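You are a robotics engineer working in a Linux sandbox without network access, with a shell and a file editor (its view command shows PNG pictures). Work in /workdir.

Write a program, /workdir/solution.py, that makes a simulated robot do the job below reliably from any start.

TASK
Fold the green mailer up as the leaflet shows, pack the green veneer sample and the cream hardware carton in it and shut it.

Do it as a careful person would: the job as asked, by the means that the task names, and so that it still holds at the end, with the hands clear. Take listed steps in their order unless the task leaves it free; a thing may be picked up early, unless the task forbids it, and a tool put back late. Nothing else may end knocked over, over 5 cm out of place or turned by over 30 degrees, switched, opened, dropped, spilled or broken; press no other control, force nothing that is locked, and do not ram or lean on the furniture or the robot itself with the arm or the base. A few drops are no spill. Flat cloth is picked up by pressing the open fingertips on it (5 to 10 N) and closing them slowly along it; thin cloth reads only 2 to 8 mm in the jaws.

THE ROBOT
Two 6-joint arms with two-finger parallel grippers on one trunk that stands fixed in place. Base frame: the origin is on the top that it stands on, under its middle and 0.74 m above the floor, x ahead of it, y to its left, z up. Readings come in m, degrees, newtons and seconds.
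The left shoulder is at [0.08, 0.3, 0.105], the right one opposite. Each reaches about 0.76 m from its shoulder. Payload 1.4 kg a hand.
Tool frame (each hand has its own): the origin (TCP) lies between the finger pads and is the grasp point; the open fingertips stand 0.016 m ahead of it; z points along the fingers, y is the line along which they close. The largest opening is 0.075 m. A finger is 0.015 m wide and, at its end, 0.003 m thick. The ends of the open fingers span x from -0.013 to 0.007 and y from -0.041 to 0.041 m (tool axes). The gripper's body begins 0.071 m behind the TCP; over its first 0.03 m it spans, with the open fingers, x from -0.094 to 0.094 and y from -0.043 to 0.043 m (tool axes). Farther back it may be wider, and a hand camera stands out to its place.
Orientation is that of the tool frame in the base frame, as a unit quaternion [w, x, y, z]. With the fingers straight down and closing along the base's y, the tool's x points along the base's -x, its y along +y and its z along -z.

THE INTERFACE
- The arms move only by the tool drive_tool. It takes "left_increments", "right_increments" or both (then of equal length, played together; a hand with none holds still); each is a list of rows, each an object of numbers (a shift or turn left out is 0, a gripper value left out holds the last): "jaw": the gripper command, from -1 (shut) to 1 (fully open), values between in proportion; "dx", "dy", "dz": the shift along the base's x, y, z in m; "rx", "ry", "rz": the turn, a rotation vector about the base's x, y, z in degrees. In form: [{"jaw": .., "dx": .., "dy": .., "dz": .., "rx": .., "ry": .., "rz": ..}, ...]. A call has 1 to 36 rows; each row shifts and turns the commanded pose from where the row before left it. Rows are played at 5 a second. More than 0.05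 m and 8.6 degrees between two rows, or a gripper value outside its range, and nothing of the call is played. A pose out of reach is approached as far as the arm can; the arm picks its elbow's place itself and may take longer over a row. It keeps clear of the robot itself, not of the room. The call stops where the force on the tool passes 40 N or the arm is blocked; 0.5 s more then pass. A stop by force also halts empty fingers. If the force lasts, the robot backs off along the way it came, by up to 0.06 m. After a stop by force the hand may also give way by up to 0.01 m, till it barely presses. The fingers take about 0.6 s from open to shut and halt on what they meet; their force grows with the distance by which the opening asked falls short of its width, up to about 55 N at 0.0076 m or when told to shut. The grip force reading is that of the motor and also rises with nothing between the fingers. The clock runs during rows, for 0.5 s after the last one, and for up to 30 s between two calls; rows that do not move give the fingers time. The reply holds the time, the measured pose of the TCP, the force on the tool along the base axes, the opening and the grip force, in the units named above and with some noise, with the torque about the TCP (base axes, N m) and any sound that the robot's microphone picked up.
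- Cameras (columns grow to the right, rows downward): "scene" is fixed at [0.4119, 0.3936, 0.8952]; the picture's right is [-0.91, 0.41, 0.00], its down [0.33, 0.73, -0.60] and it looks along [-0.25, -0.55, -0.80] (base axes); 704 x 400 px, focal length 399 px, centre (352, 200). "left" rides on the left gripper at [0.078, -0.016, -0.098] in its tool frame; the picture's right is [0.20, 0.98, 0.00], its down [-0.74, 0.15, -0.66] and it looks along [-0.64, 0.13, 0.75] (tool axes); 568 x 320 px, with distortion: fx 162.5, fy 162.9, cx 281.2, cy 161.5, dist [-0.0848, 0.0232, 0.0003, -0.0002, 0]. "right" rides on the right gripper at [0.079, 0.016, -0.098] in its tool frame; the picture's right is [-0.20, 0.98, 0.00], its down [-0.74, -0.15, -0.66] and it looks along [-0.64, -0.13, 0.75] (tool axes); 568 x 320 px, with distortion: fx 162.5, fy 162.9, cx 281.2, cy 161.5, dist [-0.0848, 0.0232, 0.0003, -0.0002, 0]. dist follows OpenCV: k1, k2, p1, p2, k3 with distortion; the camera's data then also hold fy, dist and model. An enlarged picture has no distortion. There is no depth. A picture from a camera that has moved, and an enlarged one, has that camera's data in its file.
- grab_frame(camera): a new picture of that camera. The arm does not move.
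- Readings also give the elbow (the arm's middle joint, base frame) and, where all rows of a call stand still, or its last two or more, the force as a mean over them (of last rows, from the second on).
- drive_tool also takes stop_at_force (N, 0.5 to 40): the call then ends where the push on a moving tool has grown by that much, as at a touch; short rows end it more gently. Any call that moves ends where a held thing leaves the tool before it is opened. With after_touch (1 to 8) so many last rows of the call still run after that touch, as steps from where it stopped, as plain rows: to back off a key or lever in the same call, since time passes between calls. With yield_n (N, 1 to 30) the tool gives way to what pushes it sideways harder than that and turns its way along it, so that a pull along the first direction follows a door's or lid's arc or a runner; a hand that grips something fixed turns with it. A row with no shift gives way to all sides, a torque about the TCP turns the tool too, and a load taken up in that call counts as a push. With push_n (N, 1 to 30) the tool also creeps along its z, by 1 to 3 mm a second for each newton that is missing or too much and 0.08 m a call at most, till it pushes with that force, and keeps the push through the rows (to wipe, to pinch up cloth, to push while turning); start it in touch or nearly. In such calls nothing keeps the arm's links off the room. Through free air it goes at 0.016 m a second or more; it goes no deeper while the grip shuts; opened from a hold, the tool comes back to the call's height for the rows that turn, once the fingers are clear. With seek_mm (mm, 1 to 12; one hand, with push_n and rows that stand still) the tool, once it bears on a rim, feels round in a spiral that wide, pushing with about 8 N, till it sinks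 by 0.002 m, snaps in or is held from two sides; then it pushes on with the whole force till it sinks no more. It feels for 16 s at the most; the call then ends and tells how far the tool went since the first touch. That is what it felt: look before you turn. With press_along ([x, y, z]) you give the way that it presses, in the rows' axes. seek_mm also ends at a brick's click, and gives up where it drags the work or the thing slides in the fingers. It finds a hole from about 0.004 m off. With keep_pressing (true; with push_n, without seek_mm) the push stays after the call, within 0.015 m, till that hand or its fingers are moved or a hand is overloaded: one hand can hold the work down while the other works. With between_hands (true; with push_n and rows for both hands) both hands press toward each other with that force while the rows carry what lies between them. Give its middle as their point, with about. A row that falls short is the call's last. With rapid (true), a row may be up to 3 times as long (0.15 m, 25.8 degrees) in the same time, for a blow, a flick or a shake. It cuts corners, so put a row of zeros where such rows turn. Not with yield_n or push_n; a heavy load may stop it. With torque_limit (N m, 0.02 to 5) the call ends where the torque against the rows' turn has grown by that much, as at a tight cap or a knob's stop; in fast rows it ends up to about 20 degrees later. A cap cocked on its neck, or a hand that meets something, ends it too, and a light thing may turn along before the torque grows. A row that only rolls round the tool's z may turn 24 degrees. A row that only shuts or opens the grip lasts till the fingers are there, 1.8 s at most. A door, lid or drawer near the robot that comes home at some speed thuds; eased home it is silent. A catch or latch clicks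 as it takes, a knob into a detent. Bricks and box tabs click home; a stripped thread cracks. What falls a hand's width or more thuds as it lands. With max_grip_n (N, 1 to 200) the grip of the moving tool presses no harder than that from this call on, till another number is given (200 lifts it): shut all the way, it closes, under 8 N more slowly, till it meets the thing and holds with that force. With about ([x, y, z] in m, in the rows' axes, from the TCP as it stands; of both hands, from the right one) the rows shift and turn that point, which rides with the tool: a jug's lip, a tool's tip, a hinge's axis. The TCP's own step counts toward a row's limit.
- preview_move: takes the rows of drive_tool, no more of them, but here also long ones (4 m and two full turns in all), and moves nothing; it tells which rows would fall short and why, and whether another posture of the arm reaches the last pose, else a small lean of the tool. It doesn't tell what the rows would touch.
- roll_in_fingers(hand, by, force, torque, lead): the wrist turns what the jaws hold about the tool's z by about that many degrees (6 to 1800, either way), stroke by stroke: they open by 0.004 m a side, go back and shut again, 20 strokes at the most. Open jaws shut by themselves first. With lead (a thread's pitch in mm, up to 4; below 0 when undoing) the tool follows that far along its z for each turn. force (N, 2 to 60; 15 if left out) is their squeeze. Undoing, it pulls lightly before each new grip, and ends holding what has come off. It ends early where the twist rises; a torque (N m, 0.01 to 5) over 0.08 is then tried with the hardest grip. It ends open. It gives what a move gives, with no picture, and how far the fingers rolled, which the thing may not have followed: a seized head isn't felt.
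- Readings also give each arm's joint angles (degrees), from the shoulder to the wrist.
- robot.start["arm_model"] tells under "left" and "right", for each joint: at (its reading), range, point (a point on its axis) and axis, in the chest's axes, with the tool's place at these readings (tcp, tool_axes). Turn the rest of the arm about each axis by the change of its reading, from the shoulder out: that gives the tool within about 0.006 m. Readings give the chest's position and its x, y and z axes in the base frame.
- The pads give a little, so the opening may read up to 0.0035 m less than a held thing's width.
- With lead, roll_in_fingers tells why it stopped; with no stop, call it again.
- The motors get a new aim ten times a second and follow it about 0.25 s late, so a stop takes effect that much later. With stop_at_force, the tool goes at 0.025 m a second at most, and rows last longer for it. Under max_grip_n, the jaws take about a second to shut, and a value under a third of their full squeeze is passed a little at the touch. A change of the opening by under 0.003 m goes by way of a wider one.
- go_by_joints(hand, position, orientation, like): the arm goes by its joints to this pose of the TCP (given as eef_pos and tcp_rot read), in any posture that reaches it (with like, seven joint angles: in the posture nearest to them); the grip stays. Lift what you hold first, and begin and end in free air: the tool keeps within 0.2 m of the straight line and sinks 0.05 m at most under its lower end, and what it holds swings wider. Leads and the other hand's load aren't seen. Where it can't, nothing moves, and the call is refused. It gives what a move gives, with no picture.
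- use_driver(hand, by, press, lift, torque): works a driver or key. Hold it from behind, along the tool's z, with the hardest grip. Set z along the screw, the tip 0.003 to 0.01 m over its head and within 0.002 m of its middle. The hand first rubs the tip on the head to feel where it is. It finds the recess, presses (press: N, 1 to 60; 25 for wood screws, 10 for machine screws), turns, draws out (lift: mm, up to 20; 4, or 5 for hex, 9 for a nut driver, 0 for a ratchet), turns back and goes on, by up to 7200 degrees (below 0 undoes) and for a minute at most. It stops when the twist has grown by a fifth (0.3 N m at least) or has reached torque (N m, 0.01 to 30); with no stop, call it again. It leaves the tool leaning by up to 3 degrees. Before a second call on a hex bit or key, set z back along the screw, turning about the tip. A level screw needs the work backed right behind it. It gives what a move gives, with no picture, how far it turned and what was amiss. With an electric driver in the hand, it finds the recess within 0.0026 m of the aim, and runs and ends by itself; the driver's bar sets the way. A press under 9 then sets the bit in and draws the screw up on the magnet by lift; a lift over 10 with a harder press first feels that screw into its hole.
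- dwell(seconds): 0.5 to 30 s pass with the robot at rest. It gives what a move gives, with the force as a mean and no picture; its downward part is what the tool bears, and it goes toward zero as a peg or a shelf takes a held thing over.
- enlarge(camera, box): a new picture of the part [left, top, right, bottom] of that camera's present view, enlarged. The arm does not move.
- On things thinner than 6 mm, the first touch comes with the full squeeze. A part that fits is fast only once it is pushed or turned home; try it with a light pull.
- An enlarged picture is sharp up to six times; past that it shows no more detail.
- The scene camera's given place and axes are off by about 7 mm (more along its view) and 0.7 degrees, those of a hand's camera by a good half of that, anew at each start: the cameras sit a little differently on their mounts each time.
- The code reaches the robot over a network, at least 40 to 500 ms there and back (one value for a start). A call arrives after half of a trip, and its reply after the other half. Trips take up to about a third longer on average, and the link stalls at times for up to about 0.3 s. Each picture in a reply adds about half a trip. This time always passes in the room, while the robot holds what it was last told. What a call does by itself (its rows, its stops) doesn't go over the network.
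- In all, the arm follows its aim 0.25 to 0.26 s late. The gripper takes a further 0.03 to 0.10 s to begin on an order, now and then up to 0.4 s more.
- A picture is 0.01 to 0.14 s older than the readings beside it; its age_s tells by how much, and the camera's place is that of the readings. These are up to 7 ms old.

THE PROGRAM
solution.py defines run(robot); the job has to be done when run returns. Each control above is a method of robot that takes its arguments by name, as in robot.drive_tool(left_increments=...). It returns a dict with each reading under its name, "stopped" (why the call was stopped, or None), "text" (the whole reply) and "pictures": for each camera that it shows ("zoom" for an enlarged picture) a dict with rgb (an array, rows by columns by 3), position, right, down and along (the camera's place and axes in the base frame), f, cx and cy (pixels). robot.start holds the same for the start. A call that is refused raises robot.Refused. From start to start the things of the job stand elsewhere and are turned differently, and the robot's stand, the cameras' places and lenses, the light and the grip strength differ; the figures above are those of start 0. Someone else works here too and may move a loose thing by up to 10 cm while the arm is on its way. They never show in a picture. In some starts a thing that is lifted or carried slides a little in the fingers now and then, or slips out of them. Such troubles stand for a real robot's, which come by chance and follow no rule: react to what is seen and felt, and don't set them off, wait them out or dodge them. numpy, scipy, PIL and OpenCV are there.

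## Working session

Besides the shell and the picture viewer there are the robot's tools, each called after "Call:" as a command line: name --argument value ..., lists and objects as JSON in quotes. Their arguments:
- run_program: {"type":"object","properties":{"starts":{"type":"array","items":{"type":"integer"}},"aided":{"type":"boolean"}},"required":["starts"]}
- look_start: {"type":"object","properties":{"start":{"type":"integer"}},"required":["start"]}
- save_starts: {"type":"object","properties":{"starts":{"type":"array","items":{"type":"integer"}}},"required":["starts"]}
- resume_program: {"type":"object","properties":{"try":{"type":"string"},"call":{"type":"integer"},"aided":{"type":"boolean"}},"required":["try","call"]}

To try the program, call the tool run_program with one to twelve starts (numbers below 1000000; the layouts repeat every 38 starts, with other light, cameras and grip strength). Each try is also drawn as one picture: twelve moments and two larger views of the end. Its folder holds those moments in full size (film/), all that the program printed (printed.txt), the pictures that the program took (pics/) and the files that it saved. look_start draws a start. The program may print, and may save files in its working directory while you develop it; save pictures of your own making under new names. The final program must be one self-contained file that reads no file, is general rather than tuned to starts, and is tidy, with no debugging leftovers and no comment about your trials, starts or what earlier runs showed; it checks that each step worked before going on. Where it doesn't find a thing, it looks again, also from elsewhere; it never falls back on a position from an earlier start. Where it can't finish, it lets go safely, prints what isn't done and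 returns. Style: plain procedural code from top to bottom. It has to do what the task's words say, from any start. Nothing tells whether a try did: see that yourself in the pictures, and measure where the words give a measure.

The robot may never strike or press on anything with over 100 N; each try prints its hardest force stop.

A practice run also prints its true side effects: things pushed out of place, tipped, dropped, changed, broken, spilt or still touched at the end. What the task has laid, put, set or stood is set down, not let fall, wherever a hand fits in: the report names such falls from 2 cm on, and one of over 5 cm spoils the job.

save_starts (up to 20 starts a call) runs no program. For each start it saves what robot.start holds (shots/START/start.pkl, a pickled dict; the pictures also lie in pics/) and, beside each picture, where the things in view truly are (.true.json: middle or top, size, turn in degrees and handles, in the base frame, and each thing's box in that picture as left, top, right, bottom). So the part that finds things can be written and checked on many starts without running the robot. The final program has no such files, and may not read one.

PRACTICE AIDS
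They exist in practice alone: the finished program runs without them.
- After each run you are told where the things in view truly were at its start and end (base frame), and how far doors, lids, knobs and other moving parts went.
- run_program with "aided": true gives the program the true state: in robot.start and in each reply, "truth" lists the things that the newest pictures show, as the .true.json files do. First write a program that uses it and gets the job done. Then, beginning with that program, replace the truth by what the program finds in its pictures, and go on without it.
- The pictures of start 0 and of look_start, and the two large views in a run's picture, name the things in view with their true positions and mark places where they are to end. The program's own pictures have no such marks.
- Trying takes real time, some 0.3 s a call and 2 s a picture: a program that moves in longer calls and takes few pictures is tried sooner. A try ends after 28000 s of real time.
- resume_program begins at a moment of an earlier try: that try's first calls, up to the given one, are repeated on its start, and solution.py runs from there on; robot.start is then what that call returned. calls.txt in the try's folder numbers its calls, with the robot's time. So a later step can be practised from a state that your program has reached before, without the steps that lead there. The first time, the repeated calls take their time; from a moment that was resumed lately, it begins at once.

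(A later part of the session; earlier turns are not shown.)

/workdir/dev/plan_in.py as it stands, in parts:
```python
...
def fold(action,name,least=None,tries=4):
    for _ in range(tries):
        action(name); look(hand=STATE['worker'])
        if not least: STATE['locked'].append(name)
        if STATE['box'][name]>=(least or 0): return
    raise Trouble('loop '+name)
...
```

Call:
run_program --starts '[0,1,4,5,8,23]' --aided true

```text
start 0: the program ran to its end; ended at 1117 s after 445 calls; force stops 1, the hardest at 40 N; side effects: none; picture: runs/074_start0/film.png
truly, at the start (base frame, m): green mailer middle [0.224, -0.156, 0.002], turned 63.0 degrees; green veneer sample middle [0.037, -0.489, 0.008], turned 52.0 degrees; green mailer inside top [0.22, -0.154, 0.003], turned 63.0 degrees; cream hardware carton middle [0.269, 0.15, 0.009], turned -154.0 degrees; green mailer front wall middle [0.301, -0.195, 0.002], turned to 0.0 degrees (shut 90.0, open 0.0); green mailer left front ear middle [0.246, -0.301, 0.002], turned to -0.0 degrees (shut 90.0, open 0.0); green mailer right front ear middle [0.354, -0.087, 0.002], turned to -0.0 degrees (shut 90.0, open 0.0); green mailer left outer wall middle [0.166, -0.271, 0.002], turned to -0.0 degrees (shut 90.0, open 0.0); green mailer left wall top middle [0.15, -0.301, 0.002], turned to 0.0 degrees (shut 90.0, open 0.0); green mailer left inner wall middle [0.136, -0.331, 0.002], turned to 0.0 degrees (shut 90.0, open 0.0); green mailer right outer wall middle [0.281, -0.04, 0.002], turned to -0.0 degrees (shut 90.0, open 0.0); green mailer right inner wall middle [0.312, 0.02, 0.002], turned to 0.0 degrees (shut 90.0, open 0.0); green mailer right wall top middle [0.297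, -0.01, 0.002], turned to 0.0 degrees (shut 90.0, open 0.0); green mailer back wall middle [0.146, -0.117, 0.002], turned to -0.0 degrees (shut 90.0, open 0.0); green mailer left back ear middle [0.093, -0.225, 0.002], turned to 0.0 degrees (shut 90.0, open 0.0); green mailer right back ear middle [0.201, -0.01, 0.002], turned to 0.0 degrees (shut 90.0, open 0.0)
truly, at the end (base frame, m): green mailer left wall top middle [0.264, 0.104, 0.063], turned to 81.4 degrees (shut 90.0, open 0.0); green mailer left outer wall middle [0.264, 0.107, 0.032], turned to 89.6 degrees (shut 90.0, open 0.0); green mailer left inner wall middle [0.264, 0.1, 0.034], turned to 97.8 degrees (shut 90.0, open 0.0); green mailer left lid wing middle [0.266, 0.095, 0.038], turned to 90.7 degrees (shut 90.0, open 0.0); green mailer right wall top middle [0.278, -0.086, 0.063], turned to 89.7 degrees (shut 90.0, open 0.0); green mailer right outer wall middle [0.278, -0.089, 0.032], turned to 89.6 degrees (shut 90.0, open 0.0); green mailer right inner wall middle [0.277, -0.082, 0.033], turned to 89.6 degrees (shut 90.0, open 0.0); green mailer right lid wing middle [0.278, -0.077, 0.038], turned to 91.1 degrees (shut 90.0, open 0.0); green mailer lid middle [0.272, 0.009, 0.06], turned to 91.9 degrees (shut 90.0, open 0.0)
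truly, parts that move: green mailer front wall turns from 90 (shut) to 0 (open) degrees: 0 at the start, 0 to 92.7 on the way, 89.8 at the end; green mailer left front ear turns from 90 (shut) to 0 (open) degrees: -0 at the start, -0.1 to 93.4 on the way, 89.5 at the end; green mailer right front ear turns from 90 (shut) to 0 (open) degrees: -0 at the start, -0.8 to 89.6 on the way, 89.5 at the end; green mailer left outer wall turns from 90 (shut) to 0 (open) degrees: -0 at the start, -0 to 90.8 on the way, 89.6 at the end; green mailer left wall top turns from 90 (shut) to 0 (open) degrees: 0 at the start, -0.1 to 91.9 on the way, 81.4 at the end; green mailer left inner wall turns from 90 (shut) to 0 (open) degrees: 0 at the start, -0.1 to 107.5 on the way, 97.8 at the end; green mailer right outer wall turns from 90 (shut) to 0 (open) degrees: -0 at the start, -0 to 90 on the way, 89.6 at the end; green mailer right inner wall turns from 90 (shut) to 0 (open) degrees: 0 at the start, -0.1 to 110.3 on the way, 89.6 at the end
Raise front wall (front): a move was cut short.
Raise front wall (front): a move was cut short.
The mailer is folded, packed and shut.

start 1: the program ran to its end; ended at 55 s after 27 calls; force stops 0; side effects: none; picture: runs/074_start1/film.png
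truly, at the start (base frame, m): green mailer middle [0.195, -0.099, 0.002], turned 83.0 degrees; green veneer sample middle [0.081, -0.494, 0.008], turned 94.0 degrees; green mailer inside top [0.191, -0.098, 0.003], turned 83.0 degrees; cream hardware carton middle [0.093, 0.128, 0.009], turned 59.0 degrees; green mailer left front ear middle [0.265, -0.229, 0.002], turned to -0.0 degrees (shut 90.0, open 0.0); green mailer front wall middle [0.281, -0.11, 0.002], turned to 0.0 degrees (shut 90.0, open 0.0); green mailer left wall top middle [0.175, -0.26, 0.002], turned to 0.0 degrees (shut 90.0, open 0.0); green mailer left inner wall middle [0.17, -0.293, 0.002], turned to 0.0 degrees (shut 90.0, open 0.0); green mailer left outer wall middle [0.179, -0.227, 0.002], turned to -0.0 degrees (shut 90.0, open 0.0); green mailer right inner wall middle [0.22, 0.096, 0.002], turned to 0.0 degrees (shut 90.0, open 0.0); green mailer right wall top middle [0.216, 0.063, 0.002], turned to 0.0 degrees (shut 90.0, open 0.0); green mailer right front ear middle [0.295, 0.009, 0.002], turned to -0.0 degrees (shut 90.0, open 0.0); green mailer left back ear middle [0.095, -0.207, 0.002], turned to 0.0 degrees (shut 90.0, open 0.0); green mailer right outer wall middle [0.212, 0.029, 0.002], turned to -0.0 degrees (shut 90.0, open 0.0); green mailer back wall middle [0.109, -0.088, 0.002], turned to -0.0 degrees (shut 90.0, open 0.0); green mailer right back ear middle [0.125, 0.031, 0.002], turned to 0.0 degrees (shut 90.0, open 0.0)
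truly, at the end (base frame, m): green mailer middle [0.195, -0.099, 0.002], turned 83.0 degrees; green veneer sample middle [0.081, -0.494, 0.008], turned 94.0 degrees; green mailer inside top [0.191, -0.098, 0.003], turned 83.0 degrees; cream hardware carton middle [0.093, 0.128, 0.009], turned 59.0 degrees; green mailer left inner wall middle [0.17, -0.293, 0.002], turned to 0.0 degrees (shut 90.0, open 0.0); green mailer right lid wing middle [0.037, 0.032, 0.002], turned to 0.0 degrees (shut 90.0, open 0.0); green mailer tuck flap middle [-0.057, -0.067, 0.002], turned to -0.0 degrees (shut 90.0, open 0.0); green mailer left wall top middle [0.175, -0.26, 0.002], turned to 0.0 degrees (shut 90.0, open 0.0); green mailer lid middle [0.024, -0.077, 0.002], turned to -0.0 degrees (shut 90.0, open 0.0); green mailer left outer wall middle [0.179, -0.227, 0.002], turned to -0.0 degrees (shut 90.0, open 0.0); green mailer left front ear middle [0.265, -0.229, 0.002], turned to -0.0 degrees (shut 90.0, open 0.0); green mailer right back ear middle [0.125, 0.031, 0.002], turned to 0.0 degrees (shut 90.0, open 0.0); leaflet middle [-0.207, -0.179, 0.133], turned 91.0 degrees; green mailer back wall middle [0.109, -0.088, 0.002], turned to -0.0 degrees (shut 90.0, open 0.0); green mailer left back ear middle [0.095, -0.207, 0.002], turned to 0.0 degrees (shut 90.0, open 0.0); green mailer left lid wing middle [0.01, -0.186, 0.002], turned to 0.0 degrees (shut 90.0, open 0.0)
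truly, parts that move: green mailer left front ear turns from 90 (shut) to 0 (open) degrees: -0 at the start, -0 to -0 on the way, -0 at the end; green mailer front wall turns from 90 (shut) to 0 (open) degrees: 0 at the start, 0 to 0 on the way, 0 at the end; green mailer left wall top turns from 90 (shut) to 0 (open) degrees: 0 at the start, 0 to 0 on the way, 0 at the end; green mailer left inner wall turns from 90 (shut) to 0 (open) degrees: 0 at the start, 0 to 0 on the way, 0 at the end; green mailer left outer wall turns from 90 (shut) to 0 (open) degrees: -0 at the start, -0 to -0 on the way, -0 at the end; green mailer right inner wall turns from 90 (shut) to 0 (open) degrees: 0 at the start, 0 to 0 on the way, 0 at the end; green mailer right wall top turns from 90 (shut) to 0 (open) degrees: 0 at the start, 0 to 0 on the way, 0 at the end; green mailer right front ear turns from 90 (shut) to 0 (open) degrees: -0 at the start, -0 to -0 on the way, -0 at the end
Stopped because it found no way there; nothing moved: the mailer is not folded up or packed or shut.

start 4: the program ran to its end; ended at 1138 s after 408 calls; force stops 1, the hardest at 47 N; side effects: sample box lid is still touched; picture: runs/074_start4/film.png
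truly, at the start (base frame, m): green mailer middle [0.228, -0.221, 0.002], turned 127.0 degrees; green veneer sample middle [0.059, -0.673, 0.008], turned 70.0 degrees; green mailer inside top [0.225, -0.224, 0.003], turned 127.0 degrees; cream hardware carton middle [0.199, 0.119, 0.009], turned 112.0 degrees; green mailer left front ear middle [0.369, -0.265, 0.002], turned to -0.0 degrees (shut 90.0, open 0.0); green mailer left wall top middle [0.327, -0.351, 0.002], turned to 0.0 degrees (shut 90.0, open 0.0); green mailer left outer wall middle [0.306, -0.324, 0.002], turned to -0.0 degrees (shut 90.0, open 0.0); green mailer left inner wall middle [0.347, -0.377, 0.002], turned to 0.0 degrees (shut 90.0, open 0.0); green mailer front wall middle [0.297, -0.169, 0.002], turned to 0.0 degrees (shut 90.0, open 0.0); green mailer left back ear middle [0.232, -0.369, 0.002], turned to 0.0 degrees (shut 90.0, open 0.0); green mailer back wall middle [0.158, -0.274, 0.002], turned to -0.0 degrees (shut 90.0, open 0.0); green mailer left lid wing middle [0.157, -0.414, 0.002], turned to 0.0 degrees (shut 90.0, open 0.0); green mailer right front ear middle [0.223, -0.074, 0.002], turned to -0.0 degrees (shut 90.0, open 0.0); green mailer right outer wall middle [0.149, -0.119, 0.002], turned to -0.0 degrees (shut 90.0, open 0.0); green mailer lid middle [0.091, -0.326, 0.002], turned to -0.0 degrees (shut 90.0, open 0.0); green mailer right back ear middle [0.087, -0.178, 0.002], turned to 0.0 degrees (shut 90.0, open 0.0)
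truly, at the end (base frame, m): green mailer middle [0.161, 0.041, 0.002], turned -75.0 degrees; green veneer sample middle [0.149, 0.039, 0.011], turned -72.0 degrees; green mailer inside top [0.165, 0.042, 0.003], turned -75.0 degrees; cream hardware carton middle [0.153, 0.038, 0.028], turned -73.0 degrees; green mailer lid middle [0.162, 0.041, 0.063], turned to 88.7 degrees (shut 90.0, open 0.0); green mailer back wall middle [0.215, 0.056, 0.032], turned to 90.6 degrees (shut 90.0, open 0.0); green mailer front wall middle [0.106, 0.026, 0.032], turned to 87.8 degrees (shut 90.0, open 0.0); green mailer tuck flap middle [0.083, 0.02, 0.065], turned to -1.1 degrees (shut 90.0, open 0.0); green mailer left lid wing middle [0.139, 0.124, 0.041], turned to 91.5 degrees (shut 90.0, open 0.0); green mailer left wall top middle [0.136, 0.133, 0.063], turned to 86.6 degrees (shut 90.0, open 0.0); green mailer left inner wall middle [0.137, 0.129, 0.033], turned to 92.8 degrees (shut 90.0, open 0.0); green mailer left front ear middle [0.105, 0.124, 0.032], turned to 89.5 degrees (shut 90.0, open 0.0); green mailer right back ear middle [0.216, -0.043, 0.03], turned to 89.5 degrees (shut 90.0, open 0.0); green mailer left outer wall middle [0.135, 0.136, 0.032], turned to 89.6 degrees (shut 90.0, open 0.0); green mailer right lid wing middle [0.184, -0.043, 0.041], turned to 91.3 degrees (shut 90.0, open 0.0); green mailer right wall top middle [0.186, -0.051, 0.063], turned to 90.1 degrees (shut 90.0, open 0.0)
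truly, parts that move: green mailer left front ear turns from 90 (shut) to 0 (open) degrees: -0 at the start, -0.3 to 113.7 on the way, 89.5 at the end; green mailer left wall top turns from 90 (shut) to 0 (open) degrees: 0 at the start, -0.1 to 88.2 on the way, 86.6 at the end; green mailer left outer wall turns from 90 (shut) to 0 (open) degrees: -0 at the start, -0.1 to 94 on the way, 89.6 at the end; green mailer left inner wall turns from 90 (shut) to 0 (open) degrees: 0 at the start, 0 to 110.9 on the way, 92.8 at the end; green mailer front wall turns from 90 (shut) to 0 (open) degrees: 0 at the start, 0 to 91.1 on the way, 87.8 at the end; green mailer left back ear turns from 90 (shut) to 0 (open) degrees: 0 at the start, 0 to 99.8 on the way, 89.5 at the end; green mailer back wall turns from 90 (shut) to 0 (open) degrees: -0 at the start, -0.4 to 91.3 on the way, 90.6 at the end; green mailer left lid wing turns from 90 (shut) to 0 (open) degrees: 0 at the start, 0 to 172 on the way, 91.5 at the end
Roll first wall (outer-): the back wall does not come upright.
Put in (hardware carton): the hardware carton is not in the jaws.
Shut lid (lid): a move was cut short.

start 5: the program ran to its end; ended at 926 s after 334 calls; force stops 1, the hardest at 43 N; side effects: none; picture: runs/074_start5/film.png
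truly, at the start (base frame, m): green mailer middle [0.226, -0.077, 0.002], turned 98.0 degrees; green veneer sample middle [0.245, -0.503, 0.008], turned -52.0 degrees; green mailer inside top [0.222, -0.078, 0.003], turned 98.0 degrees; cream hardware carton middle [0.066, 0.125, 0.009], turned -150.0 degrees; green mailer right front ear middle [0.294, 0.054, 0.002], turned to -0.0 degrees (shut 90.0, open 0.0); green mailer right inner wall middle [0.199, 0.117, 0.002], turned to 0.0 degrees (shut 90.0, open 0.0); green mailer right wall top middle [0.203, 0.084, 0.002], turned to 0.0 degrees (shut 90.0, open 0.0); green mailer right outer wall middle [0.208, 0.051, 0.002], turned to -0.0 degrees (shut 90.0, open 0.0); green mailer left inner wall middle [0.253, -0.271, 0.002], turned to 0.0 degrees (shut 90.0, open 0.0); green mailer front wall middle [0.312, -0.065, 0.002], turned to 0.0 degrees (shut 90.0, open 0.0); green mailer right back ear middle [0.124, 0.03, 0.002], turned to 0.0 degrees (shut 90.0, open 0.0); green mailer left wall top middle [0.249, -0.238, 0.002], turned to 0.0 degrees (shut 90.0, open 0.0); green mailer left back ear middle [0.158, -0.208, 0.002], turned to 0.0 degrees (shut 90.0, open 0.0); green mailer left outer wall middle [0.244, -0.205, 0.002], turned to -0.0 degrees (shut 90.0, open 0.0); green mailer left lid wing middle [0.07, -0.21, 0.002], turned to 0.0 degrees (shut 90.0, open 0.0)
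truly, at the end (base frame, m): green mailer middle [0.171, 0.24, 0.002], turned -108.0 degrees; green veneer sample middle [0.243, -0.502, 0.008], turned -52.0 degrees; cream hardware carton middle [0.039, 0.137, 0.009], turned -128.0 degrees; green mailer tuck flap middle [0.235, 0.219, 0.199], turned to 1.1 degrees (shut 90.0, open 0.0); green mailer lid middle [0.231, 0.22, 0.117], turned to -0.3 degrees (shut 90.0, open 0.0); green mailer right lid wing middle [0.196, 0.116, 0.118], turned to 0.7 degrees (shut 90.0, open 0.0); green mailer left lid wing middle [0.238, 0.313, 0.119], turned to 81.6 degrees (shut 90.0, open 0.0); green mailer back wall middle [0.226, 0.222, 0.032], turned to 86.6 degrees (shut 90.0, open 0.0); green mailer right wall top middle [0.141, 0.15, 0.063], turned to 90.6 degrees (shut 90.0, open 0.0); green mailer right back ear middle [0.172, 0.139, 0.032], turned to 89.5 degrees (shut 90.0, open 0.0); green mailer right inner wall middle [0.142, 0.153, 0.032], turned to 88.7 degrees (shut 90.0, open 0.0); green mailer right outer wall middle [0.14, 0.146, 0.032], turned to 89.5 degrees (shut 90.0, open 0.0); green mailer left wall top middle [0.2, 0.33, 0.063], turned to 89.7 degrees (shut 90.0, open 0.0); green mailer left inner wall middle [0.199, 0.327, 0.033], turned to 89.7 degrees (shut 90.0, open 0.0); green mailer right front ear middle [0.11, 0.16, 0.032], turned to 89.5 degrees (shut 90.0, open 0.0); green mailer left outer wall middle [0.201, 0.334, 0.032], turned to 89.5 degrees (shut 90.0, open 0.0)
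truly, parts that move: green mailer right front ear turns from 90 (shut) to 0 (open) degrees: -0 at the start, -0.6 to 89.6 on the way, 89.5 at the end; green mailer right inner wall turns from 90 (shut) to 0 (open) degrees: 0 at the start, -0.1 to 110.3 on the way, 88.7 at the end; green mailer right wall top turns from 90 (shut) to 0 (open) degrees: 0 at the start, -0.2 to 90.6 on the way, 90.6 at the end; green mailer right outer wall turns from 90 (shut) to 0 (open) degrees: -0 at the start, -0 to 90 on the way, 89.5 at the end; green mailer left inner wall turns from 90 (shut) to 0 (open) degrees: 0 at the start, -0.1 to 109.6 on the way, 89.7 at the end; green mailer front wall turns from 90 (shut) to 0 (open) degrees: 0 at the start, 0 to 89.8 on the way, 87.3 at the end; green mailer right back ear turns from 90 (shut) to 0 (open) degrees: 0 at the start, 0 to 89.6 on the way, 89.5 at the end; green mailer left wall top turns from 90 (shut) to 0 (open) degrees: 0 at the start, -0.1 to 94.3 on the way, 89.7 at the end
Put in (veneer sample): a move was cut short.
Put in (hardware carton): there is no way to slide the mailer to where it is needed.
Put in (hardware carton): there is no way to slide the mailer to where it is needed.

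start 8: the program ran to its end; ended at 1110 s after 429 calls; force stops 1, the hardest at 40 N; side effects: none; picture: runs/074_start8/film.png
truly, at the start (base frame, m): green mailer middle [0.231, -0.314, 0.002], turned 92.0 degrees; green veneer sample middle [0.041, -0.616, 0.008], turned -70.0 degrees; green mailer inside top [0.227, -0.314, 0.003], turned 92.0 degrees; cream hardware carton middle [0.122, 0.172, 0.009], turned -130.0 degrees; green mailer front wall middle [0.318, -0.311, 0.002], turned to 0.0 degrees (shut 90.0, open 0.0); green mailer right front ear middle [0.313, -0.192, 0.002], turned to -0.0 degrees (shut 90.0, open 0.0); green mailer left front ear middle [0.32, -0.431, 0.002], turned to -0.0 degrees (shut 90.0, open 0.0); green mailer right outer wall middle [0.228, -0.185, 0.002], turned to -0.0 degrees (shut 90.0, open 0.0); green mailer left outer wall middle [0.235, -0.443, 0.002], turned to -0.0 degrees (shut 90.0, open 0.0); green mailer right wall top middle [0.227, -0.151, 0.002], turned to 0.0 degrees (shut 90.0, open 0.0); green mailer left wall top middle [0.236, -0.477, 0.002], turned to 0.0 degrees (shut 90.0, open 0.0); green mailer right inner wall middle [0.226, -0.118, 0.002], turned to 0.0 degrees (shut 90.0, open 0.0); green mailer back wall middle [0.144, -0.316, 0.002], turned to -0.0 degrees (shut 90.0, open 0.0); green mailer left inner wall middle [0.237, -0.51, 0.002], turned to 0.0 degrees (shut 90.0, open 0.0); green mailer right back ear middle [0.142, -0.197, 0.002], turned to 0.0 degrees (shut 90.0, open 0.0); green mailer left back ear middle [0.149, -0.436, 0.002], turned to 0.0 degrees (shut 90.0, open 0.0)
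truly, at the end (base frame, m): green mailer middle [0.251, 0.026, 0.002], turned -75.0 degrees; green veneer sample middle [0.04, -0.616, 0.008], turned -69.0 degrees; green mailer left wall top middle [0.226, 0.118, 0.063], turned to 80.6 degrees (shut 90.0, open 0.0); green mailer left outer wall middle [0.225, 0.122, 0.032], turned to 89.6 degrees (shut 90.0, open 0.0); green mailer left inner wall middle [0.227, 0.115, 0.034], turned to 98.6 degrees (shut 90.0, open 0.0); green mailer left lid wing middle [0.229, 0.11, 0.038], turned to 91.0 degrees (shut 90.0, open 0.0); green mailer lid middle [0.251, 0.027, 0.06], turned to 91.3 degrees (shut 90.0, open 0.0); green mailer right wall top middle [0.275, -0.066, 0.062], turned to 91.7 degrees (shut 90.0, open 0.0); green mailer back wall middle [0.305, 0.041, 0.032], turned to 91.1 degrees (shut 90.0, open 0.0); green mailer right outer wall middle [0.276, -0.069, 0.032], turned to 89.6 degrees (shut 90.0, open 0.0); green mailer right inner wall middle [0.274, -0.062, 0.032], turned to 87.7 degrees (shut 90.0, open 0.0); green mailer right lid wing middle [0.274, -0.057, 0.038], turned to 91.2 degrees (shut 90.0, open 0.0); green mailer tuck flap middle [0.199, 0.013, 0.031], turned to 88.3 degrees (shut 90.0, open 0.0); green mailer front wall middle [0.196, 0.012, 0.032], turned to 89.2 degrees (shut 90.0, open 0.0)
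truly, parts that move: green mailer front wall turns from 90 (shut) to 0 (open) degrees: 0 at the start, 0 to 91.2 on the way, 89.2 at the end; green mailer right front ear turns from 90 (shut) to 0 (open) degrees: -0 at the start, -1.5 to 89.8 on the way, 89.5 at the end; green mailer left front ear turns from 90 (shut) to 0 (open) degrees: -0 at the start, -0.2 to 96.6 on the way, 89.5 at the end; green mailer right outer wall turns from 90 (shut) to 0 (open) degrees: -0 at the start, -0 to 90.3 on the way, 89.6 at the end; green mailer left outer wall turns from 90 (shut) to 0 (open) degrees: -0 at the start, -0 to 91 on the way, 89.6 at the end; green mailer right wall top turns from 90 (shut) to 0 (open) degrees: 0 at the start, -0.3 to 92.6 on the way, 91.7 at the end; green mailer left wall top turns from 90 (shut) to 0 (open) degrees: 0 at the start, -0.1 to 97.9 on the way, 80.6 at the end; green mailer right inner wall turns from 90 (shut) to 0 (open) degrees: 0 at the start, -0.3 to 105.4 on the way, 87.7 at the end
Raise front wall (front): a move was cut short.
Put in (veneer sample): the load has slipped out of the jaws.
The mailer is folded, packed and shut.

start 23: the program ran to its end; ended at 727 s after 285 calls; force stops 1, the hardest at 40 N; side effects: sample box front is still touched; sample box left inner is still touched; picture: runs/074_start23/film.png
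truly, at the start (base frame, m): green mailer middle [0.237, -0.145, 0.002], turned 79.0 degrees; green veneer sample middle [0.039, -0.449, 0.008], turned 41.0 degrees; green mailer inside top [0.233, -0.144, 0.003], turned 79.0 degrees; cream hardware carton middle [0.056, 0.147, 0.009], turned -107.0 degrees; green mailer left front ear middle [0.297, -0.279, 0.002], turned to -0.0 degrees (shut 90.0, open 0.0); green mailer front wall middle [0.322, -0.162, 0.002], turned to 0.0 degrees (shut 90.0, open 0.0); green mailer left outer wall middle [0.211, -0.271, 0.002], turned to -0.0 degrees (shut 90.0, open 0.0); green mailer left wall top middle [0.205, -0.305, 0.002], turned to 0.0 degrees (shut 90.0, open 0.0); green mailer left inner wall middle [0.198, -0.337, 0.002], turned to 0.0 degrees (shut 90.0, open 0.0); green mailer right front ear middle [0.344, -0.044, 0.002], turned to -0.0 degrees (shut 90.0, open 0.0); green mailer left back ear middle [0.129, -0.246, 0.002], turned to 0.0 degrees (shut 90.0, open 0.0); green mailer right inner wall middle [0.276, 0.047, 0.002], turned to 0.0 degrees (shut 90.0, open 0.0); green mailer back wall middle [0.151, -0.128, 0.002], turned to -0.0 degrees (shut 90.0, open 0.0); green mailer right wall top middle [0.269, 0.015, 0.002], turned to 0.0 degrees (shut 90.0, open 0.0); green mailer right outer wall middle [0.262, -0.018, 0.002], turned to -0.0 degrees (shut 90.0, open 0.0); green mailer left lid wing middle [0.046, -0.218, 0.002], turned to 0.0 degrees (shut 90.0, open 0.0)
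truly, at the end (base frame, m): green mailer middle [0.272, -0.034, 0.002], turned -116.0 degrees; green veneer sample middle [-0.037, -0.509, 0.008], turned 45.0 degrees; green mailer inside top [0.276, -0.036, 0.003], turned -116.0 degrees; cream hardware carton middle [0.303, 0.3, 0.009], turned -1.0 degrees; green mailer front wall middle [0.212, -0.005, 0.03], turned to 70.6 degrees (shut 90.0, open 0.0); green mailer left inner wall middle [0.314, 0.053, 0.099], turned to 2.0 degrees (shut 90.0, open 0.0); green mailer left wall top middle [0.315, 0.055, 0.066], turned to 2.4 degrees (shut 90.0, open 0.0); green mailer left front ear middle [0.275, 0.07, 0.037], turned to 89.3 degrees (shut 90.0, open 0.0); green mailer right front ear middle [0.188, -0.107, 0.037], turned to 71.7 degrees (shut 90.0, open 0.0); green mailer left outer wall middle [0.315, 0.055, 0.032], turned to 89.4 degrees (shut 90.0, open 0.0); green mailer right outer wall middle [0.221, -0.14, 0.025], turned to 50.5 degrees (shut 90.0, open 0.0); green mailer right wall top middle [0.212, -0.159, 0.051], turned to 1.2 degrees (shut 90.0, open 0.0); green mailer left back ear middle [0.369, 0.025, 0.04], turned to 89.1 degrees (shut 90.0, open 0.0); green mailer right inner wall middle [0.203, -0.178, 0.078], turned to 1.1 degrees (shut 90.0, open 0.0); green mailer right back ear middle [0.283, -0.157, 0.038], turned to 63.2 degrees (shut 90.0, open 0.0); green mailer back wall middle [0.344, -0.069, 0.022], turned to 41.8 degrees (shut 90.0, open 0.0)
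truly, parts that move: green mailer left front ear turns from 90 (shut) to 0 (open) degrees: -0 at the start, -0.1 to 89.3 on the way, 89.3 at the end; green mailer front wall turns from 90 (shut) to 0 (open) degrees: 0 at the start, 0 to 90 on the way, 70.6 at the end; green mailer left outer wall turns from 90 (shut) to 0 (open) degrees: -0 at the start, -0 to 89.5 on the way, 89.4 at the end; green mailer left wall top turns from 90 (shut) to 0 (open) degrees: 0 at the start, -0.2 to 9.3 on the way, 2.4 at the end; green mailer left inner wall turns from 90 (shut) to 0 (open) degrees: 0 at the start, -0.2 to 8.5 on the way, 2 at the end; green mailer right front ear turns from 90 (shut) to 0 (open) degrees: -0 at the start, -0.9 to 71.7 on the way, 71.7 at the end; green mailer left back ear turns from 90 (shut) to 0 (open) degrees: 0 at the start, 0 to 89.2 on the way, 89.1 at the end; green mailer right inner wall turns from 90 (shut) to 0 (open) degrees: 0 at the start, -0.1 to 8.3 on the way, 1.1 at the end
Raise front wall (front): a move was cut short.
Roll first wall (outer-): a move was cut short.
Roll first wall (outer-): a move was cut short.
```

```bash
cd /workdir && sed -i "s/'locked'/'folded'/" dev/plan_in.py; for s in 0 1 4 5 8 23; do ./lt 74 $s; done; for s in 0 4 5 8 23; do echo; grep -E 'ra639' runs/074_start$s/log.txt | tr -s ' ' | tr '\n' ';'; done; tail -8 runs/074_start1/log.txt
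```

```text
0: #45rafrwa ! 51 stopped in row 20 (right hand): the force on the tool p E#53 A MOVE WAS CUT SHORT #60rafrwa #68rafrwa #74rafrwa ! 79 right hand out of reach, approached as far as the arm c E#81 A MOVE WAS CUT SHORT #88rafrwa #144rabawa #159ovbawa #186foeaf- #206foeab- #212foeaf+ #229foeab+ #235raflo+ #249raflo- #270rofiwao- ! 287 heard: click, click #292rosewao+ ! 308 heard: click, click #314puin #340puin #367fowiw- #386fowiw+ #410fowiw+ #417shli END#445 t1117 real1817
1: ! 24 left hand out of reach, approached as far as the arm ca END#25 t54 real62 F0 B
4: #46rafrwa drag3(6,-8) #51rafrwa drag3(2,-4) #56rafrwa #62rafrwa #70rafrwa #76rafrwa #123rabawa #138foeaf- #158foeab- #164foeaf+ #186foeab+ #192raflo+ #206raflo- #227rofiwao- E#239 THE BACK WALL DOES NOT COME UPRIGHT #247rofiwao- ! 271 heard: click, click #275rosewao+ ! 288 heard: click, click #294puin #319puin E#327 THE HARDWARE CARTON IS NOT IN THE JAWS #337puin #359fowiw- #372fowiw+ #391shli ! 405 stopped in row 17 (left hand): the force on the tool p E#407 A MOVE WAS CUT SHORT END#408 t1137 real1832
5: #37rafrwa #47rafrwa #55rafrwa #63rafrwa #122rabawa #137ovbawa #154foeaf- #167foeab- #173foeaf+ #190foeab+ #196raflo+ #210raflo- #236rofiwao- ! 269 heard: click, click l#273 l 0.65 #276rosewao+ ! 290 heard: click, click l#296 r 0.65 #299puin ! 313 stopped in row 4 (right hand): the force on the tool p E#315 A MOVE WAS CUT SHORT #326puin E#326 THERE IS NO WAY TO SLIDE THE MAILER TO #333puin E#333 THERE IS NO WAY TO SLIDE THE MAILER TO END#334 t920 real1382 
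8: drag17(2,0) #49rafrwa drag3(6,14) #55rafrwa drag3(0,6) #60rafrwa #66rafrwa ! 68 stopped in row 11 (right hand): the force on the tool p E#70 A MOVE WAS CUT SHORT #78rafrwa #84rafrwa #90rafrwa #147rabawa #162ovbawa #178foeaf- #198foeab- #204foeaf+ #221foeab+ #227raflo+ #241raflo- #262rofiwao- ! 291 heard: click, click #296rosewao+ ! 309 heard: click, click #315puin E#333 THE LOAD HAS SLIPPED OUT OF THE JAWS #342puin #368fowiw- #382fowiw+ #401shli END#429 t1110 real1629
23: drag17(8,0) #58rafrwa ! 64 stopped in row 14 (right hand): the force on the tool p E#66 A MOVE WAS CUT SHORT #73rafrwa #81rafrwa #87rafrwa #93rafrwa #150rabawa #165foeaf- #185foeab- #191foeaf+ #208foeab+ #214raflo+ #228raflo- #249rofiwao- ! 265 right hand out of reach, approached as far as the arm  E#267 A MOVE WAS CUT SHORT #275rofiwao- ! 282 right hand out of reach, approached as far as the arm  E#284 A MOVE WAS CUT SHORT END#285 t726 real967 F

 .246 ra639 r[2 0 1]F[ 0 -1 0]w0 B=43 o+=54 t+=1 i+=1 fe+=78 be+=68; .267 ra639 l[ 0 -2 0]F[ 3 -1 -1]w0 o-=54 t-=1 i-=1 fe-=76 be-=66;
 .203 ra639 r[-1 1 -1]F[-1 -1 0]w0 B=41 o+=54 t+=1 i+=1 fe+=77 be+=66; .224 ra639 l[1 0 2]F[ 2 -1 0]w0 o-=55 t-=1 i-=1 fe-=79 be-=66;
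 .207 ra639 r[-2 1 -1]F[-1 -1 0]w0 B=42 o+=53 t+=1 i+=1 fe+=71 be+=64; .233 ra639 l[ 2 -2 2]F[ 1 -1 0]w0 o-=53 t-=1 i-=1 fe-=73 be-=64;
 .238 ra639 r[-1 -1 0]F[-1 -1 0]w0 B=44 o+=54 t+=1 i+=1 fe+=77 be+=69; .259 ra639 l[2 0 2]F[0 0 0]w0 o-=55 t-=1 i-=1 fe-=76 be-=67;
 .225 ra639 r[-1 -1 0]F[-1 -1 0]w0 B=42 o+=53 t+=1 i+=1 fe+=72 be+=64; .246 ra639 l[ 2 -1 -1]F[ 1 -1 0]w0 o-=55 t-=1 i-=1 fe-=78 be-=66; cal#16 r 5 off [17.2  3.1  0.2]
  ! 24 left hand out of reach, approached as far as the arm can: row 4 (row 4: the arm would meet the robot's body; short by 0.039 m and 7.0 degrees)
 state 
END#25 t54 real62 F0 B-0 L-0 T-0 o+-0 t+0 i+0 fe+-0 be+0 w+0 o--0 t-0 i-0 fe--0 be-0 w-0
cpu10 go_by 2:1 drive 12:36 grab_ 9:11 enlar 2:2
```

View /workdir/runs/074_start0/film.png

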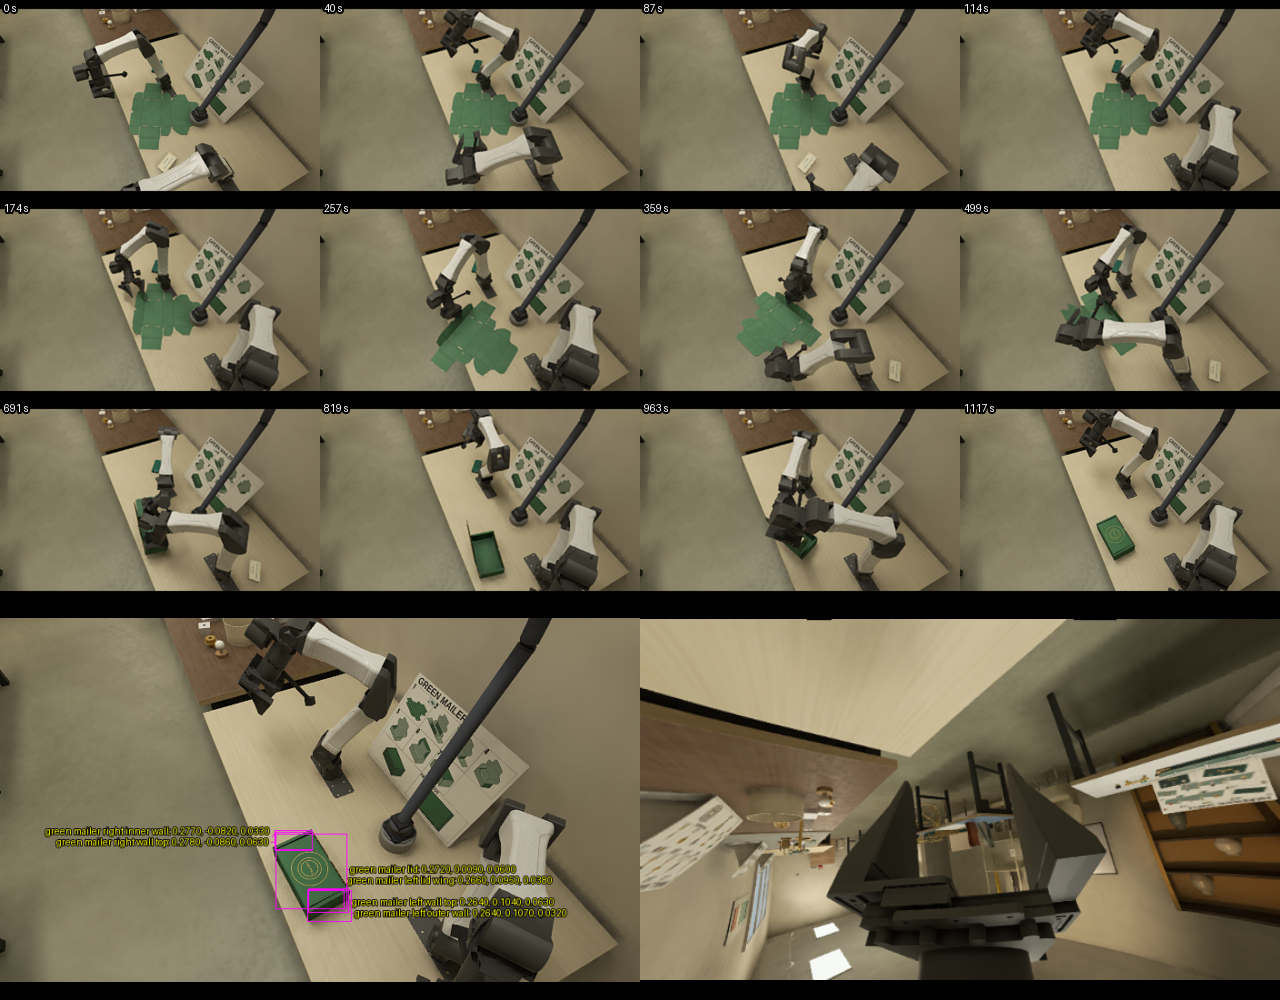

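```bash
cd /workdir && grep -h 'out of reach' runs/074_*/log.txt | cut -c1-8,70-200; ./lt 74 0 45-100; echo; ./lt 74 4 227-275 319-337 391-408; echo; ./lt 74 5 236-273 299-333; echo;  ./lt 74 23 249-267; cat src/1_arm.py | sed -n 1,200p | grep -v '^$' | sed -n 1,30p
```

```text
  ! 79 r 6 (row 6: the arm would meet the robot's body; short by 0.004 m and 3.0 degrees)
  ! 24 l4 (row 4: the arm would meet the robot's body; short by 0.039 m and 7.0 degrees)
  ! 265 w 1 (row 1: the arm would meet the robot's body; short by 0.004 m and 3.0 degrees)
  ! 282 w 2 (row 2: the arm would meet the robot's body; short by 0.004 m and 4.0 degrees)
.45 mo823 l[1 -2 -2]F[0 0 1]w62; moved#45 h l; >#45 raise_front_wall; l#49 r 0.93 M22,-16,63 e0,0,0; ! 51 stopped in row 20 (right hand): the force on the tool passed its limit at 40 N; TROUBLE#53 a move was cut short move_hands>play; state; .57 le518 r[-2 -2 0]F[-2 1 -1]w75; l#60 r 0.95 M22,-15,63 e0,0,0; >#60 raise_front_wall; ! 62 stopped in row 31 (right hand): the held thing left the tool; .65 ra567 r[-1 1 -2]F[-1 0 -1]w75 F=14; l#68 r 0.91 M22,-15,63 e-1,-1,0; >#68 raise_front_wall; .71 ra567 r[1 1 -2]F[-1 1 0]w75 F=32; l#74 r 0.89 M21,-15,63 e-1,0,0; >#74 raise_front_wall; ! 76 stopped in row 24 (right hand): the held thing left the tool; ! 79 right hand out of reach, approached as far as the arm can: row 6 (row 6: the arm would meet the robot's body; short by 0.004 m and 3.0 degrees); TROUBLE#81 a move was cut short move_hands>play; state F=91; .85 le518 r[-1 -2 0]F[-1 -1 -1]w64 F=51; l#88 r 0.85 M21,-15,63 e0,0,0; >#88 raise_front_wall; .90 ra569 r[2 -3 4]F[0 -1 17]w5 F=86; .91 ra570 r[-1 2 -2]F[0 1 -1]w40 F=62; l#94 r 0.93 M20,-15,63 e2,-3,0; plan l13(27,-13,-66) 1 100; .96 ta483 r[-2 1 3]F[0 -1 2]w2 F=67; .97 br500 r[2 0 2]F[2 0 0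]w2; l#100 l 0.95 M30,-5,30 e0,0,0

l#227 l 0.84 M26,1,-92 e-2,0,0; >#227 roll_first_wall outer-; plan l10(26,1,-93) 1 125; .228 ro656 r[3 -3 -2]F[4 0 8]w2 F=67; .230 ro657 l[2 0 5]F[-2 1 0]w75 o-=90 fe-=89 be-=90; .231 ro658 r[4 -3 -2]F[1 -2 11]w2 F=84 o+=50 fe+=82; .232 ro659 l[-1 -5 -3]F[0 -1 5]w65 t-=37 i-=13 fe-=98 be-=95; .233 re473 r[-1 -1 -3]F[1 -1 -1]w40 F=82; l#236 r 0.75 M26,1,-92 e1,-2,0; .238 ro667 r[-1 1 2]F[-1 0 1]w2 fe+=78 be+=70; .239 ro670 r[5 15 13]F[2 4 12]w2 be+=85 o-=94 i-=10 fe-=114 be-=100; TROUBLE#239 the back wall does not come upright roll_first_wall; state; .243 le518 l[1 -1 -3]F[1 -1 0]w74 F=79 B=54 o-=56 t-=20 i-=1 fe-=79; .244 le518 r[-1 -5 -7]F[1 0 0]w22 F=60 B=50 be+=66; l#247 l 0.71 M25,1,-96 e1,0,0 be-=66 ~o+73 ~be+86 ~o-46; >#247 roll_first_wall outer-; plan l10(25,1,-96) 1 125; .250 ta483 r[-1 -2 0]F[0 -1 1]w2 F=68; .251 ro656 r[0 -6 -2]F[1 0 8]w2; .253 ro657 l[3 0 4]F[-2 1 1]w74 B=46 o-=83 fe-=86 be-=84; .254 ro658 r[1 -5 -2]F[-1 -1 11]w2 F=84 fe+=81; .255 ro659 l[0 -8 -6]F[-1 -2 4]w64 o-=90 t-=46 i-=12 fe-=90 be-=99; .256 re473 r[-1 -4 -5]F[0 1 -1]w40; l#259 r 0.84 M25,1,-96 e1,-1,0 ~be+86 ~be-112; .261 ro667 r[-1 -4 -2]F[0 0 1]w2 F=81 be+=70 fe-=94; .262 ro670 r[-1 -6 -5]F[0 2 10]w2 o+=48 fe+=78 be+=85 t-=49 fe-=90 be-=90; .264 lo697 l[-3 -7 -2]F[1 -1 0]w8 o+=38 t-=70 i-=110; .265 lo703 l[-8 -9 -9]F[2 0 21]w9; .266 lo703 l[-9 -9 -10]F[1 0 20]w9 o+=34; .267 lo703 l[-11 -9 -11]F[2 1 19]w9; .268 lo703 l[-11 -8 -10]F[2 2 18]w9; .269 lo704 l[-3 -1 -3]F[-1 0 0]w30 i-=107 w-=8; ! 271 heard: click, click; .271 lo707 l[-1 -1 -3]F[0 1 -1]w30 F=91 B=90 o+=27 fe+=86 be+=82 t-=88 i-=91; .272 ro676 r[1 -6 -8]F[0 0 1]w16 o+=38; l#275 l 0.74 M25,1,-98 e-2,-1,0 L=1; >#275 roll_second_wall outer+; plan r13(26,8,-96) -1 125
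>#319 put_in; plan r13(25,8,-102) -1 125; l#322 r 0.89 M25,8,-102 e1,0,0; loc#325 h [-9 -51 135] e [2 1 0]; .327 mo807 r[-2 -2 -1]F[-1 1 2]w0; TROUBLE#327 the hardware carton is not in the jaws move_item; state; .331 le518 r[-2 1 -2]F[-1 -1 -2]w20; l#335 r 0.93 M25,8,-102 e0,2,0; in False; >#337 put_in
l#391 r 0.90 M26,5,-95 e-2,0,0 L=1; >#391 shut_lid; plan l13(26,4,-95) 1 125; .392 re473 l[0 -2 -2]F[0 1 0]w40; l#395 l 0.75 M26,5,-95 e-2,0,0; .398 sh733 l[5 16 13]F[0 2 3]w0 B=91 L=80; l#401 r 0.74 M22,5,-84 e-3,-1,0; .403 sh736 r[-1 1 1]F[0 0 0]w0; .404 sh737 l[1 4 2]F[0 1 0]w0 L=73; ! 405 stopped in row 17 (left hand): the force on the tool passed its limit at 47 N; TROUBLE#407 a move was cut short move_hands>play; state L=89; END#408 t1137 real1832 F88 B91 L89 T-1 o+90 t+90 i+89 fe+90 be+90 w+91 o-90 t-87 i-93 fe-90 be-90 w-92; cpu95 go_by 10:14 drive 273:1539 grab_ 76:111 enlar 49:68

l#236 l 0.87 M27,-7,-117 e-1,-1,0 ~w-61; >#236 roll_first_wall outer-; plan l10(27,-3,-114) 1 125; .238 br500 r[0 4 1]F[1 1 1]w2 F=66; l#241 l 0.78 M28,-3,-113 e0,-2,0 ~w-61; .242 re473 r[0 1 -4]F[0 0 -1]w40 F=60; l#246 r 0.84 M28,-3,-113 e-1,0,0 ~w-61; .248 ta483 r[-2 1 0]F[-1 0 0]w2 F=68; .249 ro656 r[0 -2 -1]F[0 1 7]w2; .251 ro657 l[4 -2 4]F[-1 1 0]w75 o-=89 fe-=89 be-=89; .252 ro658 r[1 -1 -2]F[0 -1 10]w2 F=84 o+=46 fe+=81; .253 ro659 l[5 -6 0]F[-1 0 3]w65 t-=35 i-=14 fe-=93 be-=97; .254 re473 r[1 0 -1]F[0 -1 -2]w40; l#257 r 0.81 M28,-3,-114 e0,0,1 ~w-61; .259 ro667 r[-1 2 2]F[0 0 1]w2 be+=70; .260 ro670 r[0 -3 1]F[0 2 13]w2 F=82 o+=41 fe+=76 be+=86 t-=39 i-=12 fe-=90 be-=90; .262 lo697 l[-2 -8 3]F[1 -1 3]w9 o+=25 fe+=72 t-=71 i-=109; .263 lo703 l[-4 -13 -6]F[1 0 23]w9; .264 lo703 l[-6 -14 -13]F[2 0 18]w10 o+=21 be+=83; .265 lo703 l[-6 -12 -6]F[1 0 22]w9 i-=107; .266 lo703 l[-6 -13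 -6]F[0 0 22]w9 t-=78 i-=103; .267 lo704 l[-1 -1 -1]F[0 0 0]w30 w-=83; ! 269 heard: click, click; .269 lo707 l[-1 -1 0]F[0 -1 0]w30 F=87 B=91 o+=15 t-=90 i-=90; .270 ro676 r[0 1 0]F[-1 -1 0]w16 o+=22; l#273 l 0.65 M26,-3,-109 e-2,-3,0 L=-2 ~o+43 ~w-61
l#299 r 0.73 M26,12,-97 e-2,1,1; >#299 put_in; plan r13(25,12,-97) -1 125; .300 re473 l[-1 -2 -1]F[2 0 0]w40; l#303 r 0.75 M26,12,-97 e-2,1,1; loc#306 v [24 -50 128] e [-1 -2 -0]; .308 mo807 r[-1 1 1]F[-1 0 0]w52; .309 mo812 r[-3 -1 -3]F[-1 -1 -2]w52; .311 ca799 r[-1 -1 -2]F[0 0 -2]w52; ! 313 stopped in row 4 (right hand): the force on the tool passed its limit at 43 N; TROUBLE#315 a move was cut short move_hands>play; .316 mo818 r[1 0 0]F[0 1 0]w52; .318 mo819 r[-1 -1 -3]F[0 0 0]w62; state; l#324 r 0.86 M17,24,-108 e-3,1,0; in True; >#326 put_in; plan l13(24,11,-60) 1 125; TROUBLE#326 there is no way to slide the mailer to where it is needed put_in>arrange>bring>next_stroke; state; .330 le518 l[0 0 -1]F[0 0 -1]w75; l#333 r 0.83 M17,24,-108 e-5,0,0; >#333 put_in; plan l13(24,11,-60) 1 125; TROUBLE#333 there is no way to slide the mailer to where it is needed put_in>arrange>bring>next_stroke; state

l#249 l 0.81 M27,-7,-116 e0,0,0; >#249 roll_first_wall outer-; plan l10(27,-3,-114) 1 125; .251 br500 r[1 1 2]F[0 1 2]w2 F=67; l#254 l 0.86 M27,-3,-115 e2,1,0; .255 re473 r[1 -1 -2]F[-1 0 0]w40 F=60; l#259 r 0.83 M27,-3,-115 e1,-1,-1; .261 ta483 r[1 -1 1]F[1 -1 0]w2 F=67; .262 ro656 r[3 -3 -1]F[-1 0 9]w2; .264 ro657 l[2 -1 1]F[0 1 0]w75 o-=89 fe-=89 be-=89; ! 265 right hand out of reach, approached as far as the arm can: row 1 (row 1: the arm would meet the robot's body; short by 0.004 m and 3.0 degrees); TROUBLE#267 a move was cut short move_hands>play; state
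"""Fold the green mailer, pack the veneer sample and the hardware carton in it and shut it.
Lengths are in metres and angles in degrees. The mailer's own axes are u (along the front wall),
v (toward the lid) and z; a name that ends in + or - is the panel on that side of u.
"""
import re
from contextlib import suppress
from itertools import product
import cv2
import numpy as np
from scipy.spatial.transform import Rotation
X, Y, Z = np.eye(3)
SIDE = {'left': 1.0, 'right': -1.0}
OTHER = {'left': 'right', 'right': 'left'}
STATE = {}
class Trouble(Exception):
    """A step could not be done."""
# ---------------------------------------------------------------- the arms
JOINT_LOW = np.array([-148, -88, 24, -88, 2, -118.])
JOINT_HIGH = np.array([173, 118, 175, 88, 178, 118.])
MOTOR_GIVE = np.degrees(1 / np.array([80, 80, 80, 10, 10, 10.]))    # degrees per N m
LINK_GIVE = np.array([0.06, 0.06, 0.04, 0.58, 0.7, 0.7])            # the same, unseen by the motors
TIP = np.array([-0.001, 0, 0.015])
OPEN = 0.075
# An arm's errors: six joint offsets, the camera's shift and turn, the foot's shift and tilt.
ERROR_GUESS = np.r_[np.zeros(16), -1.0]
ERROR_SPREAD = np.r_[1.2, 0.8, 0.8, 2.5, 2.5, 2.5, [0.004] * 3, [0.35] * 3, 0.012, 0.004, 0.003, 0.4, 0.6]
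def sin(deg):
    return np.sin(np.radians(deg))
def cos(deg):
    return np.cos(np.radians(deg))
```

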